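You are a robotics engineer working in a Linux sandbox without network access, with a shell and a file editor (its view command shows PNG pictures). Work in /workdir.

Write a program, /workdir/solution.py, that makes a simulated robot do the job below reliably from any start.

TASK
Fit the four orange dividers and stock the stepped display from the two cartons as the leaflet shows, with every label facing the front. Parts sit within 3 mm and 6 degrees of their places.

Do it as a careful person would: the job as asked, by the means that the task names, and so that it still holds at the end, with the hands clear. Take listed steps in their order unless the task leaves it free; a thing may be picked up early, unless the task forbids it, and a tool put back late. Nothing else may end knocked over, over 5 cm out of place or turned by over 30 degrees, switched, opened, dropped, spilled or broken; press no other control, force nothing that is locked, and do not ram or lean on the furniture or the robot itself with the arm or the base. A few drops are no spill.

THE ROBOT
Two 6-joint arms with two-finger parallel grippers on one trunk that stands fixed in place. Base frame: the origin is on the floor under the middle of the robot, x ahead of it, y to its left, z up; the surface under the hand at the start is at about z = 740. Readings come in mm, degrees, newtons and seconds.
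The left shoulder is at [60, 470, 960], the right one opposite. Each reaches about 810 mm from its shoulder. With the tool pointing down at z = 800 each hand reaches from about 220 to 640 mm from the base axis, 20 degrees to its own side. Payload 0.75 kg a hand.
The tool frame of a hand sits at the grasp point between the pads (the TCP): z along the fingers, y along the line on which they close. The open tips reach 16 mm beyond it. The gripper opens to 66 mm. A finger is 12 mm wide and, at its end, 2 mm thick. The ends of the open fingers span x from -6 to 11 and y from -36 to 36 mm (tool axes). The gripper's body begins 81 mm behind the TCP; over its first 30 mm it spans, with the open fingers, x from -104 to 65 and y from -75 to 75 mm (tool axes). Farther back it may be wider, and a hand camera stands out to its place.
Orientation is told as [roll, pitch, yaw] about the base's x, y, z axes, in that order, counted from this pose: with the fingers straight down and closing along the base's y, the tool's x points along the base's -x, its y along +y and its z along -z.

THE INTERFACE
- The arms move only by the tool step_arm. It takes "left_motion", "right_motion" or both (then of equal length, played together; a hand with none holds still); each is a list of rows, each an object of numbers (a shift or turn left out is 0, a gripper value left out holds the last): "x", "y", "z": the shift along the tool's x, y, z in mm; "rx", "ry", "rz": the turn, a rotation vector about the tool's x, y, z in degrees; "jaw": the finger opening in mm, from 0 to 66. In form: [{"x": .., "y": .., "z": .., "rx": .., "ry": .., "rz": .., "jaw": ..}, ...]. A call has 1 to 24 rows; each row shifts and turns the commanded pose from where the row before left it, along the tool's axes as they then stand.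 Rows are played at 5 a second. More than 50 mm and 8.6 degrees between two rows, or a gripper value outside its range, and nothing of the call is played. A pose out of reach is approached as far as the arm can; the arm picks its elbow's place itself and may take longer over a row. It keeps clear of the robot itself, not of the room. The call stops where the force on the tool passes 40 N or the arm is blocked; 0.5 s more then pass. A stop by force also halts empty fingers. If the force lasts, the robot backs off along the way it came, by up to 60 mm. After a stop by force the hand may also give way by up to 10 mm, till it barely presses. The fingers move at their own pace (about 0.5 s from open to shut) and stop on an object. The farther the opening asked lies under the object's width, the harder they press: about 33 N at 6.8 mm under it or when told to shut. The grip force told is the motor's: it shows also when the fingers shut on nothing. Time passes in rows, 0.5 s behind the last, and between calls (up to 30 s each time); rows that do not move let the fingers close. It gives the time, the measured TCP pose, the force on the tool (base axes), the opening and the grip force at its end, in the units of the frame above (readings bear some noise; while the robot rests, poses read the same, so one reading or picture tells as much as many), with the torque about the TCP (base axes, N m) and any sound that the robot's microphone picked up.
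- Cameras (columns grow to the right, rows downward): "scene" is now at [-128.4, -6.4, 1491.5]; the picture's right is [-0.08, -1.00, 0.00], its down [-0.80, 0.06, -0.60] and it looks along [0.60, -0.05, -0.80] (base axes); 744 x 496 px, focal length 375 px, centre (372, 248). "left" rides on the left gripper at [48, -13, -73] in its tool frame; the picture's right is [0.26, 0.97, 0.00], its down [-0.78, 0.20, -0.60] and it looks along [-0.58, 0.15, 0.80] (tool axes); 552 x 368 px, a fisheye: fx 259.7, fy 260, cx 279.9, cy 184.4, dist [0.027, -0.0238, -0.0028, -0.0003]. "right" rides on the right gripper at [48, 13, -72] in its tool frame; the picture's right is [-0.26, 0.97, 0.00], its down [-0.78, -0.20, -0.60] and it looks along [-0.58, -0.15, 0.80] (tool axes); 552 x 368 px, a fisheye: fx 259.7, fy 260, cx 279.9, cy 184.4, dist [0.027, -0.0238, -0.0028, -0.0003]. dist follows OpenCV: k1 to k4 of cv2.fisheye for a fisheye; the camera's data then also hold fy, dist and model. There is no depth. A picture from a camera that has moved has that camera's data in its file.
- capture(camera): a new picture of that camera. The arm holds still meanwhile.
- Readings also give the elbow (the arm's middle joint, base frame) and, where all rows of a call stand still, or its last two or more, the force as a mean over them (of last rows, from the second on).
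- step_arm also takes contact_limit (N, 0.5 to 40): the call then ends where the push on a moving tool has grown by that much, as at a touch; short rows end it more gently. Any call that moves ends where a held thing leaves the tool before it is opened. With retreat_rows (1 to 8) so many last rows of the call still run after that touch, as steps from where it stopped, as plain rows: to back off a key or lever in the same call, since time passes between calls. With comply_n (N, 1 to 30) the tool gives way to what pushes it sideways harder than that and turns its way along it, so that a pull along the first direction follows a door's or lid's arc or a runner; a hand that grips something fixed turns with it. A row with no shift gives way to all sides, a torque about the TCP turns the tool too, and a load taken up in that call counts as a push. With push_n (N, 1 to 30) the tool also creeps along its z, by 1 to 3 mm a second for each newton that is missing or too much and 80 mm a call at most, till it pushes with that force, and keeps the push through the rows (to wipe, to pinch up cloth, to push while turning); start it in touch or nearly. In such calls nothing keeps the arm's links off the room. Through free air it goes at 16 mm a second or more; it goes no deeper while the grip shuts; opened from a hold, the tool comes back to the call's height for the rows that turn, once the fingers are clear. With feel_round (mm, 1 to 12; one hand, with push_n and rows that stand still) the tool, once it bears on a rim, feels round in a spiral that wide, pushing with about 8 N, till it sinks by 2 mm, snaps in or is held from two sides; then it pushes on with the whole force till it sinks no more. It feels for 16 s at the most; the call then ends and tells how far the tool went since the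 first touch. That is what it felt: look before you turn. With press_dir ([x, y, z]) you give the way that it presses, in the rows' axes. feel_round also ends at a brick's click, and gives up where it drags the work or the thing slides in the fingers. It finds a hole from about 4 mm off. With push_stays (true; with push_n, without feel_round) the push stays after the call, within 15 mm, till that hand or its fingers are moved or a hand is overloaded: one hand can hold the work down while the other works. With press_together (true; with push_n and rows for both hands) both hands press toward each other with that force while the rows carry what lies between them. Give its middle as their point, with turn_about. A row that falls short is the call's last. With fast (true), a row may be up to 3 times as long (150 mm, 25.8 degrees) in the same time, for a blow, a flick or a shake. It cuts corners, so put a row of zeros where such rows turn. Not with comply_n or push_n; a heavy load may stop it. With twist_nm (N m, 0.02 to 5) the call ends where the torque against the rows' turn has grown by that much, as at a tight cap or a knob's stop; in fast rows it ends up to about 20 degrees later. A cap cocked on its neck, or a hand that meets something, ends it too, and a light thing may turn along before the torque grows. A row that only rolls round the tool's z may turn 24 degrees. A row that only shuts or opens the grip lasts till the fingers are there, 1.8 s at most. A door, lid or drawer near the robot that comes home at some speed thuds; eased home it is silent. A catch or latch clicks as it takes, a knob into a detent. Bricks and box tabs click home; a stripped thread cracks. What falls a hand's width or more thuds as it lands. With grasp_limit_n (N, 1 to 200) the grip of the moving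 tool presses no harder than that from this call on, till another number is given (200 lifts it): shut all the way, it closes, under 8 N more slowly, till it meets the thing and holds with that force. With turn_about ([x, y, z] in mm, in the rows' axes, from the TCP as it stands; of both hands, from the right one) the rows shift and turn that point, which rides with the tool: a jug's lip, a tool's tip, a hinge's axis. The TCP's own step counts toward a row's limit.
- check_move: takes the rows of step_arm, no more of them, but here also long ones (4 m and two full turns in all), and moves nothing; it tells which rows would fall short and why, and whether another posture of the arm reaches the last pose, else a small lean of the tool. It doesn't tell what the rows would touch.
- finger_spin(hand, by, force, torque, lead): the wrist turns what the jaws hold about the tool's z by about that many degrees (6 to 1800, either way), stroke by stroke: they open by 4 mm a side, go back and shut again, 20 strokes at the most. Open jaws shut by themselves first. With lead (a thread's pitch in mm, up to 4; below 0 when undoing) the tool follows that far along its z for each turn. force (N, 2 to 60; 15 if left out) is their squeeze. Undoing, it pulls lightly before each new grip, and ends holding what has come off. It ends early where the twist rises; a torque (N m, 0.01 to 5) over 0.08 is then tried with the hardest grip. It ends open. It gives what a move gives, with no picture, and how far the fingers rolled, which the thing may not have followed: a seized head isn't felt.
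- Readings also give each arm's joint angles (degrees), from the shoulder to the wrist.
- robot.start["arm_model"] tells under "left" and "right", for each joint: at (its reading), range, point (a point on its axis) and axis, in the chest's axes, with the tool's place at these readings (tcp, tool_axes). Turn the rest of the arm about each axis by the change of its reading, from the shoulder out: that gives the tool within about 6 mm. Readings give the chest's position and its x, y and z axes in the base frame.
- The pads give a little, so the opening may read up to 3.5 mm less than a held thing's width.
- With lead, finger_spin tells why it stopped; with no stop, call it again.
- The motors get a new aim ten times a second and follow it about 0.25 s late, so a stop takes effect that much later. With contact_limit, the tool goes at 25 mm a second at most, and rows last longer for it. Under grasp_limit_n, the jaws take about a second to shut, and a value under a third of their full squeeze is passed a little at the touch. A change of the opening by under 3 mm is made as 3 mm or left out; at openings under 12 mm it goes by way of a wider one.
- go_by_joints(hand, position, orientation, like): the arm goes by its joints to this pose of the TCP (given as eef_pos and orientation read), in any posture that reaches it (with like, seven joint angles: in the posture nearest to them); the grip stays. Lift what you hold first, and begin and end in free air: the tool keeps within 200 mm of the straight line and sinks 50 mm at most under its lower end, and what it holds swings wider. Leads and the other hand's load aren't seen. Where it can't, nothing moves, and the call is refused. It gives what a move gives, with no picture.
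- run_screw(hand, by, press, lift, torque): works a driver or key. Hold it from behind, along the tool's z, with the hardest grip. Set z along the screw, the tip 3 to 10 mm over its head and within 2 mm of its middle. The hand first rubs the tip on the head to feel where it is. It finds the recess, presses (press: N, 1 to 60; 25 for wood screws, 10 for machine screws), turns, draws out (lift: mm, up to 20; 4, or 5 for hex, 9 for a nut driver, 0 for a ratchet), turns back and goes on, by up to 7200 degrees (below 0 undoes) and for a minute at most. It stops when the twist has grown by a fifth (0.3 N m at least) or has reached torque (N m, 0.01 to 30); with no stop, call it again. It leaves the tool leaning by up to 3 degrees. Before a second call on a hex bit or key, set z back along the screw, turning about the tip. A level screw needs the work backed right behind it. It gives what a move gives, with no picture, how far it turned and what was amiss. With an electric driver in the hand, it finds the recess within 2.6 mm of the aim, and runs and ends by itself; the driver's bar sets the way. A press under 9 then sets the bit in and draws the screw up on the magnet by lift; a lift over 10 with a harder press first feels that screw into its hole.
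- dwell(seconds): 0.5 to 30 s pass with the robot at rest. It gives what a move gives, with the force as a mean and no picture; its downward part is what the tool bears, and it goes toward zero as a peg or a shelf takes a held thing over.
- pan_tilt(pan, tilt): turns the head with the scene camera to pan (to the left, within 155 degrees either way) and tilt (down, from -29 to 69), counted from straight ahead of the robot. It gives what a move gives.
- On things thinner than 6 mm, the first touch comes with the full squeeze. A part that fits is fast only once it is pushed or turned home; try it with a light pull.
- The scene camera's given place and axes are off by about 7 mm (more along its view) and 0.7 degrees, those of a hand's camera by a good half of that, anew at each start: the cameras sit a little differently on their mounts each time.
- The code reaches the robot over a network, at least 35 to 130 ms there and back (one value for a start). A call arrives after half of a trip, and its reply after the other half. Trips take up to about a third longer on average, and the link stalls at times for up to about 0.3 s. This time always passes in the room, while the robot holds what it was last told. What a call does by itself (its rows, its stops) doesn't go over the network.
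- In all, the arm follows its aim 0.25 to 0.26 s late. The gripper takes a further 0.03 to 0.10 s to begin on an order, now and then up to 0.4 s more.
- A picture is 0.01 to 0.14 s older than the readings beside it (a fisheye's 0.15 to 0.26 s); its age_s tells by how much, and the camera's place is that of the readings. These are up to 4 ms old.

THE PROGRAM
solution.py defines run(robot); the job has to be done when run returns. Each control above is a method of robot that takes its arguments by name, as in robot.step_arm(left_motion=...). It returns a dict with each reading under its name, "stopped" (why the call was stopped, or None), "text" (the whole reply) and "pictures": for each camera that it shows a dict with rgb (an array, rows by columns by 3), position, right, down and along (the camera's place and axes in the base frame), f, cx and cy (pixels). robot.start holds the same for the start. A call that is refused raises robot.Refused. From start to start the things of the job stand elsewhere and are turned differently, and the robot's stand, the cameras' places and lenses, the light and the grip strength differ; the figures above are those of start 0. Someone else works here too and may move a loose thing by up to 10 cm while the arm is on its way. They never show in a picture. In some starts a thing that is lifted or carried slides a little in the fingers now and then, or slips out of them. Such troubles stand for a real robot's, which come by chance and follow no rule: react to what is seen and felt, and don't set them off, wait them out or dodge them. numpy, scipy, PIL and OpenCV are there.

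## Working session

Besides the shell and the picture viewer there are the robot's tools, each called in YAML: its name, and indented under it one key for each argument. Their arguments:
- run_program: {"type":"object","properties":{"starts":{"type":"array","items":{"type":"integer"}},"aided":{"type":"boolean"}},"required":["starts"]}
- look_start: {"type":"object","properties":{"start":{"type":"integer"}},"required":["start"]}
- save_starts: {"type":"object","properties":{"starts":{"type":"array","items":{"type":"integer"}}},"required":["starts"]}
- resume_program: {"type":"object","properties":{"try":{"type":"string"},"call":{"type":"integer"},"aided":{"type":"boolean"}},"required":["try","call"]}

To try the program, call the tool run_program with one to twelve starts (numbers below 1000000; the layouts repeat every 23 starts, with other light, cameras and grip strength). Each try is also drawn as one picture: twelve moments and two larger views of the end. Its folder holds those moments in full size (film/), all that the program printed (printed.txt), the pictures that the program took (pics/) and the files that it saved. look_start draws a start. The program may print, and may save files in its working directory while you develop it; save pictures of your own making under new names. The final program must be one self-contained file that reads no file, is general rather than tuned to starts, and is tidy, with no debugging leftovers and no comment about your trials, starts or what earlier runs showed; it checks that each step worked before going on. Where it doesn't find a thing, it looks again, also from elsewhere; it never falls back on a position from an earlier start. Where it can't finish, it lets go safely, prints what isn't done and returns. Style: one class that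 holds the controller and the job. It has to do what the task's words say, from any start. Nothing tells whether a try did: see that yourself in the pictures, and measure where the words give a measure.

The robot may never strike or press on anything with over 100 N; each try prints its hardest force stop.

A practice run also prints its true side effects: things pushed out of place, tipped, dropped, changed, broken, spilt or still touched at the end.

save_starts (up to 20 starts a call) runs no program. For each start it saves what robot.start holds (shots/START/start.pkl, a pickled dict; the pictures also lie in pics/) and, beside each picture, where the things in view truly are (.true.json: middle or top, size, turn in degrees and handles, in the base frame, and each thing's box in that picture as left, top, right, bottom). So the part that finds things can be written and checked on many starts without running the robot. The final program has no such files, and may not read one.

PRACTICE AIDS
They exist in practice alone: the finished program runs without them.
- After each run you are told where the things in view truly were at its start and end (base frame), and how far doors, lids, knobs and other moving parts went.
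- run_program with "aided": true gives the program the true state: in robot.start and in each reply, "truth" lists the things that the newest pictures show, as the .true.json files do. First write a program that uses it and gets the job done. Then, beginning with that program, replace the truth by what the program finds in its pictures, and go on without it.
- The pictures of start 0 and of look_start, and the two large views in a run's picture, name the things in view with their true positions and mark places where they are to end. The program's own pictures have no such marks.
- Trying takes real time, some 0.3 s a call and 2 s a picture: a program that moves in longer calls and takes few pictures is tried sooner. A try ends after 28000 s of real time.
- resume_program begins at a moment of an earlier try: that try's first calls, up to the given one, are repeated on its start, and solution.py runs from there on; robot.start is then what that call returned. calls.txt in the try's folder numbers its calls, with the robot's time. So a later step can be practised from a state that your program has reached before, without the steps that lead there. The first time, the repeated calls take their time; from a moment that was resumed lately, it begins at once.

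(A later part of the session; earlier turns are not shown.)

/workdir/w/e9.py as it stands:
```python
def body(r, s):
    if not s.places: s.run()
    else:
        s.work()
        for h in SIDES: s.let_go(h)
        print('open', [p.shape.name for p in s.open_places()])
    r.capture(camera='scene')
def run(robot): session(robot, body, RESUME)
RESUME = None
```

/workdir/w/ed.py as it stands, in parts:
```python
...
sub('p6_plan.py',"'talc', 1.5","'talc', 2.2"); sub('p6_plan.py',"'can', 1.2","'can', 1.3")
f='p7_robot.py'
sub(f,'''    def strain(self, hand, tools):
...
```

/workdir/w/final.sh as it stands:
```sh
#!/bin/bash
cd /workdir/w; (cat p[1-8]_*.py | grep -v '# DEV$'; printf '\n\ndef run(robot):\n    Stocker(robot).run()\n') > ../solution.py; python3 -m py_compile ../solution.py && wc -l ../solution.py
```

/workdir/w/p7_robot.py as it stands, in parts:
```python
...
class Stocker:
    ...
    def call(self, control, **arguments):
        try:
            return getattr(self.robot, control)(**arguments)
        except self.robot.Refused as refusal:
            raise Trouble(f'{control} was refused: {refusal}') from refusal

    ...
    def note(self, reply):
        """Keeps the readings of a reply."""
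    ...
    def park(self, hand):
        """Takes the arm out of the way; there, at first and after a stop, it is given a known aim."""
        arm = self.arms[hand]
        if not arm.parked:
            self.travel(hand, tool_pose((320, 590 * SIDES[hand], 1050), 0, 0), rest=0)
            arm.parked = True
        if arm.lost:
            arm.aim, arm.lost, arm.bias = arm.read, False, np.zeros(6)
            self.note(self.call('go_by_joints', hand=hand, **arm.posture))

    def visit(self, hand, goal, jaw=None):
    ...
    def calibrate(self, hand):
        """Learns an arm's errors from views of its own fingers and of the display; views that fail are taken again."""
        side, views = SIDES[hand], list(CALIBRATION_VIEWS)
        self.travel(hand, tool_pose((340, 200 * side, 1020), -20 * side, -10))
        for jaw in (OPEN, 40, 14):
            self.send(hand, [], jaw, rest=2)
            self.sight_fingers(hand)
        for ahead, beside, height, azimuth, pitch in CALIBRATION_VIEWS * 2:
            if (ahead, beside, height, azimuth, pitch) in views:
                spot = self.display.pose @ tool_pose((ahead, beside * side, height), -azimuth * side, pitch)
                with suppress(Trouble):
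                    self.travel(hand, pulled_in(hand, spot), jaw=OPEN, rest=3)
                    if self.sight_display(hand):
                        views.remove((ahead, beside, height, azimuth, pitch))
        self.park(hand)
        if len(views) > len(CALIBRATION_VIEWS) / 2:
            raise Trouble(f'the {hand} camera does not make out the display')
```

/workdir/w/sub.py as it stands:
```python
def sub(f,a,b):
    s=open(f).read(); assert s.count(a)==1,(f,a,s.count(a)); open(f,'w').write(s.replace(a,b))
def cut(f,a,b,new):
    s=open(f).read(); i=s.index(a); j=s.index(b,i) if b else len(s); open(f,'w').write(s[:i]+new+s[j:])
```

resume_program:
  try: "035_start939"
  call: 289

```text
start 939: the program ran to its end; ended at 707 s after 22 calls; force stops 0; side effects: none; picture: runs/054_start939/film.png
truly, at the start (base frame, mm): shelf divider middle [391.0, 61.0, 772.0], turned -88.0 degrees; shelf divider middle [393.0, 11.0, 772.0], turned -88.0 degrees; shelf divider middle [394.0, -39.0, 772.0], turned -88.0 degrees; shelf divider middle [396.0, -89.0, 772.0], turned -88.0 degrees; baby talc bottle middle [725.0, 381.0, 828.0], turned -69.0 degrees; baby talc bottle middle [703.0, 289.0, 828.0], turned -154.0 degrees; body spray can middle [676.0, -371.0, 808.0], turned -49.0 degrees; body spray can middle [647.0, -457.0, 808.0], turned -154.0 degrees; blue gel bottle middle [567.0, -430.0, 812.0], turned -39.0 degrees; mint toothpaste box middle [627.0, 359.0, 761.0], turned -100.0 degrees; mint toothpaste box middle [554.0, 377.0, 761.0], turned -109.0 degrees; cotton swab tub middle [595.0, -344.0, 787.0], turned -174.0 degrees; cotton swab tub middle [486.0, -402.0, 787.0], turned -69.0 degrees; school glue bottle middle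 [515.0, -317.0, 798.0], turned -164.0 degrees; divider rest middle [393.0, -14.0, 752.0], turned -88.0 degrees; shallow carton middle [581.0, -387.0, 757.0], turned -109.0 degrees
truly, at the end (base frame, mm): shelf divider middle [561.0, 32.0, 776.0], turned -90.0 degrees; shelf divider middle [648.0, -127.0, 810.0], turned -90.0 degrees; shelf divider middle [650.0, 32.0, 810.0], turned -90.0 degrees; shelf divider middle [561.0, -127.0, 776.0], turned -90.0 degrees; baby talc bottle middle [650.0, 78.0, 870.0], turned -90.0 degrees; baby talc bottle middle [703.0, 289.0, 828.0], turned -154.0 degrees; body spray can middle [676.0, -371.0, 808.0], turned -49.0 degrees; body spray can middle [650.0, -10.0, 850.0], turned -89.0 degrees; blue gel bottle middle [567.0, -430.0, 812.0], turned -39.0 degrees; mint toothpaste box middle [627.0, 359.0, 761.0], turned -100.0 degrees; mint toothpaste box middle [555.0, 377.0, 761.0], turned -109.0 degrees; cotton swab tub middle [595.0, -344.0, 787.0], turned -174.0 degrees; cotton swab tub middle [486.0, -402.0, 787.0], turned -69.0 degrees; school glue bottle middle [515.0, -317.0, 798.0], turned -164.0 degrees; shallow carton middle [637.0, 356.0, 757.0], turned -104.0 degrees; shallow carton middle [581.0, -387.0, 757.0], turned -109.0 degrees
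 7.1, -19.0, 66.1, 18.8] [663.5, 85.2, 959.4] [20.8, -15.5, 3.8] None []
stop None 7.1
step_arm 684.6 [37.3, 67.1, 0.0, 7.1, -19.0, 66.1, 18.8] [663.6, 85.1, 959.8] [21.0, -14.9, 4.9] None []
step_arm 685.6 [37.2, 67.0, 0.0, 7.1, -16.7, 66.0, 17.1] [660.7, 80.7, 958.3] [22.4, -15.3, 5.3] None []
step_arm 686.6 [37.1, 66.3, 0.0, 7.1, -16.5, 67.2, 16.7] [658.4, 82.6, 964.6] [20.5, -15.6, 4.0] None []
step_arm 687.5 [37.1, 65.5, 0.0, 7.0, -16.4, 67.6, 16.5] [657.3, 83.4, 974.6] [20.7, -15.1, 3.7] None []
step_arm 688.5 [37.1, 63.7, 0.0, 7.0, -16.0, 68.3, 15.9] [654.8, 84.2, 995.2] [20.6, -15.8, 4.1] None []
step_arm 689.5 [37.1, 62.2, 0.0, 6.9, -15.7, 68.8, 15.4] [652.8, 85.4, 1012.8] [20.8, -15.1, 5.0] None []
step_arm 690.4 [37.0, 61.1, 0.0, 6.8, -15.5, 69.6, 14.9] [650.7, 87.7, 1024.9] [20.6, -15.8, 6.5] None []
step_arm 691.4 [37.0, 59.3, 0.0, 6.7, -15.3, 70.1, 14.4] [647.7, 89.6, 1045.7] [21.3, -15.3, 7.2] None []
step_arm 692.1 [36.9, 59.3, 0.0, 6.7, -15.1, 68.4, 14.2] [651.0, 87.3, 1049.7] [20.2, -15.2, 7.0] None []
step_arm 692.9 [36.8, 58.6, 0.0, 7.3, -15.1, 66.8, 14.2] [653.4, 85.6, 1058.2] [16.1, -11.2, 4.3] None []
step_arm 693.6 [36.8, 55.5, 0.0, 8.3, -15.2, 63.8, 14.8] [653.0, 85.1, 1097.6] [-2.7, 0.5, -2.7] None ['ed; short by 7.0 mm ']
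step_arm 694.4 [36.8, 55.3, 0.0, 9.1, -15.2, 63.7, 15.0] [653.2, 85.0, 1093.8] [-0.3, 0.4, -4.8] None ['ed; short by 8.0 mm ']
step_arm 695.2 [36.8, 54.7, 0.0, 9.7, -15.3, 63.1, 15.1] [653.1, 84.9, 1098.9] [-1.5, 0.7, -3.6] None ['ed; short by 9.0 mm ']
step_arm 695.9 [36.8, 54.4, 0.0, 10.2, -15.3, 62.9, 15.2] [652.9, 85.0, 1099.0] [-0.4, 0.0, -3.3] None ['ed; short by 8.0 mm ']
step_arm 696.7 [36.8, 54.3, 0.0, 10.3, -15.3, 62.9, 15.2] [652.9, 85.1, 1098.9] [0.4, -0.6, -2.9] None ['ed; short by 9.0 mm ']
step_arm 697.5 [36.8, 54.0, 0.0, 10.5, -15.3, 62.7, 15.2] [652.5, 85.4, 1101.8] [0.3, 0.5, -2.6] None ['ed; short by 9.0 mm ']
step_arm 698.2 [36.8, 54.0, 0.0, 10.8, -15.3, 62.7, 15.2] [652.7, 85.5, 1100.4] [0.5, -1.0, -3.4] None ['ed; short by 8.0 mm ']
step_arm 699.6 [36.8, 47.1, 0.0, 35.2, -19.3, 45.8, 21.8] [659.6, 80.3, 1045.5] [12.4, -8.7, 1.8] None []
Trouble the left arm does not reach so far
step_arm 701.2 [35.3, 23.4, 0.0, 64.7, -20.0, 39.8, 23.0] [600.3, 141.0, 1106.8] [8.1, -5.9, 1.8] None []
step_arm 706.1 [-26.2, 15.8, 0.0, 85.3, 2.3, 79.0, -1.4] [452.4, 654.0, 974.8] [6.6, 3.3, -0.4] None []
go_by_joints 706.9 [-26.2, 16.1, 0.0, 85.3, 2.3, 79.0, -1.4] [452.1, 653.9, 973.3] [0.7, 0.6, 1.8] None []
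```

resume_program:
  try: "035_start939"
  call: 284

```text
start 939: the program ran to its end; ended at 692 s after 23 calls; force stops 0; side effects: none; picture: runs/055_start939/film.png
truly, at the start (base frame, mm): shelf divider middle [391.0, 61.0, 772.0], turned -88.0 degrees; shelf divider middle [393.0, 11.0, 772.0], turned -88.0 degrees; shelf divider middle [394.0, -39.0, 772.0], turned -88.0 degrees; shelf divider middle [396.0, -89.0, 772.0], turned -88.0 degrees; baby talc bottle middle [725.0, 381.0, 828.0], turned -69.0 degrees; baby talc bottle middle [703.0, 289.0, 828.0], turned -154.0 degrees; body spray can middle [676.0, -371.0, 808.0], turned -49.0 degrees; body spray can middle [647.0, -457.0, 808.0], turned -154.0 degrees; blue gel bottle middle [567.0, -430.0, 812.0], turned -39.0 degrees; mint toothpaste box middle [627.0, 359.0, 761.0], turned -100.0 degrees; mint toothpaste box middle [554.0, 377.0, 761.0], turned -109.0 degrees; cotton swab tub middle [595.0, -344.0, 787.0], turned -174.0 degrees; cotton swab tub middle [486.0, -402.0, 787.0], turned -69.0 degrees; school glue bottle middle [515.0, -317.0, 798.0], turned -164.0 degrees; divider rest middle [393.0, -14.0, 752.0], turned -88.0 degrees; shallow carton middle [581.0, -387.0, 757.0], turned -109.0 degrees
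truly, at the end (base frame, mm): shelf divider middle [561.0, 32.0, 776.0], turned -90.0 degrees; shelf divider middle [648.0, -127.0, 810.0], turned -90.0 degrees; shelf divider middle [650.0, 32.0, 810.0], turned -90.0 degrees; shelf divider middle [561.0, -127.0, 776.0], turned -90.0 degrees; baby talc bottle middle [650.0, 78.0, 870.0], turned -90.0 degrees; baby talc bottle middle [703.0, 289.0, 828.0], turned -154.0 degrees; body spray can middle [676.0, -371.0, 808.0], turned -49.0 degrees; body spray can middle [650.0, -10.0, 850.0], turned -89.0 degrees; blue gel bottle middle [567.0, -430.0, 812.0], turned -39.0 degrees; mint toothpaste box middle [627.0, 359.0, 761.0], turned -100.0 degrees; mint toothpaste box middle [555.0, 377.0, 761.0], turned -109.0 degrees; cotton swab tub middle [595.0, -344.0, 787.0], turned -174.0 degrees; cotton swab tub middle [486.0, -402.0, 787.0], turned -69.0 degrees; school glue bottle middle [515.0, -317.0, 798.0], turned -164.0 degrees; shallow carton middle [637.0, 356.0, 757.0], turned -104.0 degrees; shallow carton middle [581.0, -387.0, 757.0], turned -109.0 degrees
None []
step_arm 671.0 [39.0, 54.4, 0.0, 6.3, -15.2, 79.0, 13.2] [610.5, 91.4, 1086.8] [18.6, -15.3, 9.1] None []
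step_arm 672.0 [38.9, 53.0, 0.0, 6.2, -15.2, 80.1, 12.8] [605.5, 95.5, 1101.2] [19.2, -14.2, 10.7] None []
step_arm 672.9 [38.9, 51.4, 0.0, 6.0, -15.0, 80.7, 12.4] [600.9, 98.8, 1118.5] [18.4, -14.6, 10.0] None []
step_arm 673.9 [38.9, 50.2, 0.0, 6.0, -15.0, 81.8, 12.1] [596.1, 102.6, 1130.4] [18.2, -15.1, 10.1] None []
step_arm 674.7 [38.9, 49.8, 0.0, 5.9, -14.8, 80.8, 11.9] [596.6, 101.4, 1137.5] [17.7, -14.0, 10.4] None []
step_arm 675.4 [38.9, 49.5, 0.0, 5.9, -14.7, 79.3, 11.8] [598.5, 99.1, 1144.9] [17.4, -14.7, 11.3] None []
step_arm 676.2 [38.9, 49.4, 0.0, 5.9, -14.7, 77.7, 11.8] [601.2, 96.5, 1149.7] [18.2, -14.2, 11.1] None []
step_arm 676.9 [38.9, 45.8, 0.0, 7.7, -14.8, 74.2, 12.3] [598.4, 98.4, 1187.6] [-0.2, 0.8, -3.7] None ['ed; short by 4.0 mm ']
step_arm 677.7 [38.9, 45.4, 0.0, 8.5, -14.8, 73.7, 12.4] [598.0, 98.4, 1188.2] [-0.9, 1.6, -5.1] None ['ed; short by 8.0 mm ']
step_arm 678.5 [38.9, 45.4, 0.0, 8.6, -14.8, 73.7, 12.4] [598.4, 98.0, 1187.5] [-0.3, 0.8, -4.2] None ['ed; short by 8.0 mm ']
step_arm 679.2 [38.9, 44.5, 0.0, 9.6, -14.8, 72.9, 12.5] [597.4, 98.2, 1193.5] [-0.5, -0.8, -2.4] None ['ed; short by 8.0 mm ']
step_arm 680.0 [38.9, 44.5, 0.0, 10.0, -14.8, 72.8, 12.6] [597.9, 98.1, 1191.0] [-0.3, -0.1, -3.9] None ['ed; short by 8.0 mm ']
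step_arm 680.7 [38.9, 44.4, 0.0, 10.0, -14.8, 72.8, 12.6] [597.9, 98.1, 1191.1] [0.4, 0.3, -3.6] None ['ed; short by 8.0 mm ']
step_arm 681.5 [38.9, 44.4, 0.0, 10.0, -14.8, 72.8, 12.6] [597.8, 98.1, 1191.2] [0.2, -0.1, -2.7] None ['ed; short by 9.0 mm ']
step_arm 682.3 [38.9, 44.4, 0.0, 10.0, -14.8, 72.8, 12.5] [597.8, 98.2, 1191.3] [0.5, 0.4, -2.7] None ['ed; short by 8.0 mm ']
step_arm 683.0 [38.9, 44.1, 0.0, 10.6, -14.8, 72.5, 12.7] [597.2, 98.4, 1192.4] [0.6, -0.1, -3.3] None ['ed; short by 9.0 mm ']
step_arm 683.8 [39.0, 44.0, 0.0, 10.7, -14.8, 72.5, 12.7] [597.2, 98.4, 1192.2] [1.4, -0.4, -2.7] None ['ed; short by 8.0 mm ']
step_arm 684.8 [39.0, 38.4, 0.0, 32.6, -16.9, 56.5, 17.7] [613.4, 84.4, 1141.5] [9.9, -9.3, 4.0] None []
Trouble the left arm does not reach so far
step_arm 686.4 [37.9, 16.6, 0.0, 56.8, -16.2, 53.3, 17.2] [552.1, 144.1, 1202.5] [6.5, -5.1, 3.5] None []
step_arm 691.4 [-25.9, 15.7, 0.0, 84.3, 1.6, 79.6, -1.3] [454.2, 655.1, 980.8] [2.9, 1.8, 0.8] None []
go_by_joints 692.1 [-25.9, 16.0, 0.0, 84.4, 1.6, 79.7, -1.3] [453.8, 654.6, 978.5] [-0.6, -0.5, 1.1] None []
```

```bash
cd /workdir/runs; for r in 054 055; do echo == $r; cat ${r}_start939/printed.txt | grep -v '^  \|Trace' | cut -c1-85 | head -40; done
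```

```text
== 054
[37.3, 67.1, 0.0, 7.1, -19.0, 66.1, 18.8] [663.5, 85.1, 959.1]
step_arm 683.7 [37.3, 67.1, 0.0, 7.1, -19.0, 66.1, 18.8] [663.5, 85.2, 959.4] [20.8, 
stop None 7.1
step_arm 684.6 [37.3, 67.1, 0.0, 7.1, -19.0, 66.1, 18.8] [663.6, 85.1, 959.8] [21.0, 
step_arm 685.6 [37.2, 67.0, 0.0, 7.1, -16.7, 66.0, 17.1] [660.7, 80.7, 958.3] [22.4, 
step_arm 686.6 [37.1, 66.3, 0.0, 7.1, -16.5, 67.2, 16.7] [658.4, 82.6, 964.6] [20.5, 
step_arm 687.5 [37.1, 65.5, 0.0, 7.0, -16.4, 67.6, 16.5] [657.3, 83.4, 974.6] [20.7, 
step_arm 688.5 [37.1, 63.7, 0.0, 7.0, -16.0, 68.3, 15.9] [654.8, 84.2, 995.2] [20.6, 
step_arm 689.5 [37.1, 62.2, 0.0, 6.9, -15.7, 68.8, 15.4] [652.8, 85.4, 1012.8] [20.8,
step_arm 690.4 [37.0, 61.1, 0.0, 6.8, -15.5, 69.6, 14.9] [650.7, 87.7, 1024.9] [20.6,
step_arm 691.4 [37.0, 59.3, 0.0, 6.7, -15.3, 70.1, 14.4] [647.7, 89.6, 1045.7] [21.3,
step_arm 692.1 [36.9, 59.3, 0.0, 6.7, -15.1, 68.4, 14.2] [651.0, 87.3, 1049.7] [20.2,
step_arm 692.9 [36.8, 58.6, 0.0, 7.3, -15.1, 66.8, 14.2] [653.4, 85.6, 1058.2] [16.1,
step_arm 693.6 [36.8, 55.5, 0.0, 8.3, -15.2, 63.8, 14.8] [653.0, 85.1, 1097.6] [-2.7,
step_arm 694.4 [36.8, 55.3, 0.0, 9.1, -15.2, 63.7, 15.0] [653.2, 85.0, 1093.8] [-0.3,
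step_arm 695.2 [36.8, 54.7, 0.0, 9.7, -15.3, 63.1, 15.1] [653.1, 84.9, 1098.9] [-1.5,
step_arm 695.9 [36.8, 54.4, 0.0, 10.2, -15.3, 62.9, 15.2] [652.9, 85.0, 1099.0] [-0.4
step_arm 696.7 [36.8, 54.3, 0.0, 10.3, -15.3, 62.9, 15.2] [652.9, 85.1, 1098.9] [0.4,
step_arm 697.5 [36.8, 54.0, 0.0, 10.5, -15.3, 62.7, 15.2] [652.5, 85.4, 1101.8] [0.3,
step_arm 698.2 [36.8, 54.0, 0.0, 10.8, -15.3, 62.7, 15.2] [652.7, 85.5, 1100.4] [0.5,
step_arm 699.6 [36.8, 47.1, 0.0, 35.2, -19.3, 45.8, 21.8] [659.6, 80.3, 1045.5] [12.4
Trouble the left arm does not reach so far
step_arm 701.2 [35.3, 23.4, 0.0, 64.7, -20.0, 39.8, 23.0] [600.3, 141.0, 1106.8] [8.1
step_arm 706.1 [-26.2, 15.8, 0.0, 85.3, 2.3, 79.0, -1.4] [452.4, 654.0, 974.8] [6.6, 
go_by_joints 706.9 [-26.2, 16.1, 0.0, 85.3, 2.3, 79.0, -1.4] [452.1, 653.9, 973.3] [0
== 055
[38.8, 57.9, 0.0, 4.4, -15.2, 77.9, 13.4] [619.3, 86.6, 1061.7]
step_arm 669.1 [38.8, 57.8, 0.0, 6.5, -15.2, 77.9, 13.4] [618.6, 87.0, 1047.4] [18.7,
stop None 6.5
step_arm 670.1 [39.0, 56.1, 0.0, 6.4, -15.3, 78.0, 13.6] [615.1, 87.2, 1068.6] [19.0,
step_arm 671.0 [39.0, 54.4, 0.0, 6.3, -15.2, 79.0, 13.2] [610.5, 91.4, 1086.8] [18.6,
step_arm 672.0 [38.9, 53.0, 0.0, 6.2, -15.2, 80.1, 12.8] [605.5, 95.5, 1101.2] [19.2,
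step_arm 672.9 [38.9, 51.4, 0.0, 6.0, -15.0, 80.7, 12.4] [600.9, 98.8, 1118.5] [18.4,
step_arm 673.9 [38.9, 50.2, 0.0, 6.0, -15.0, 81.8, 12.1] [596.1, 102.6, 1130.4] [18.2
step_arm 674.7 [38.9, 49.8, 0.0, 5.9, -14.8, 80.8, 11.9] [596.6, 101.4, 1137.5] [17.7
step_arm 675.4 [38.9, 49.5, 0.0, 5.9, -14.7, 79.3, 11.8] [598.5, 99.1, 1144.9] [17.4,
step_arm 676.2 [38.9, 49.4, 0.0, 5.9, -14.7, 77.7, 11.8] [601.2, 96.5, 1149.7] [18.2,
step_arm 676.9 [38.9, 45.8, 0.0, 7.7, -14.8, 74.2, 12.3] [598.4, 98.4, 1187.6] [-0.2,
step_arm 677.7 [38.9, 45.4, 0.0, 8.5, -14.8, 73.7, 12.4] [598.0, 98.4, 1188.2] [-0.9,
step_arm 678.5 [38.9, 45.4, 0.0, 8.6, -14.8, 73.7, 12.4] [598.4, 98.0, 1187.5] [-0.3,
step_arm 679.2 [38.9, 44.5, 0.0, 9.6, -14.8, 72.9, 12.5] [597.4, 98.2, 1193.5] [-0.5,
step_arm 680.0 [38.9, 44.5, 0.0, 10.0, -14.8, 72.8, 12.6] [597.9, 98.1, 1191.0] [-0.3
step_arm 680.7 [38.9, 44.4, 0.0, 10.0, -14.8, 72.8, 12.6] [597.9, 98.1, 1191.1] [0.4,
step_arm 681.5 [38.9, 44.4, 0.0, 10.0, -14.8, 72.8, 12.6] [597.8, 98.1, 1191.2] [0.2,
step_arm 682.3 [38.9, 44.4, 0.0, 10.0, -14.8, 72.8, 12.5] [597.8, 98.2, 1191.3] [0.5,
step_arm 683.0 [38.9, 44.1, 0.0, 10.6, -14.8, 72.5, 12.7] [597.2, 98.4, 1192.4] [0.6,
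step_arm 683.8 [39.0, 44.0, 0.0, 10.7, -14.8, 72.5, 12.7] [597.2, 98.4, 1192.2] [1.4,
step_arm 684.8 [39.0, 38.4, 0.0, 32.6, -16.9, 56.5, 17.7] [613.4, 84.4, 1141.5] [9.9,
Trouble the left arm does not reach so far
step_arm 686.4 [37.9, 16.6, 0.0, 56.8, -16.2, 53.3, 17.2] [552.1, 144.1, 1202.5] [6.5
step_arm 691.4 [-25.9, 15.7, 0.0, 84.3, 1.6, 79.6, -1.3] [454.2, 655.1, 980.8] [2.9, 
go_by_joints 692.1 [-25.9, 16.0, 0.0, 84.4, 1.6, 79.7, -1.3] [453.8, 654.6, 978.5] [-
```

```bash
cd /workdir/w; python3 - <<'E'
from sub import *
sub('p7_robot.py',"""            arm.aim, arm.lost, arm.bias = arm.read, False, np.zeros(6)
            self.note(self.call('go_by_joints', hand=hand, **arm.posture))
""","""            with suppress(Trouble):
                reply = self.call('go_by_joints', hand=hand, **arm.posture)
                arm.aim, arm.lost, arm.bias = arm.read, False, np.zeros(6)
                self.note(reply)
""")
E
export OMP_NUM_THREADS=1 OPENBLAS_NUM_THREADS=1; timeout 300 python3 mock.py "(19,)"; ./final.sh; grep -n '.\{121,\}' ../solution.py | cut -c1-80 | head; mkdir -p bak56; cp p[1-8]_*.py ../solution.py bak56/; ./mk.sh rec.py e9.py
```

```text
19 div:l60 div:r35 div:l35 div:r24 can:r24> can:r53 tal:l45^74 can:r35^58 tal:l45^74 gel:r35^74 too:l14 too:l18 tub:r35 tub:r24 glu:r24 | open 0 calls 301 37s
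2145 ../solution.py
2255 ../solution.py
```

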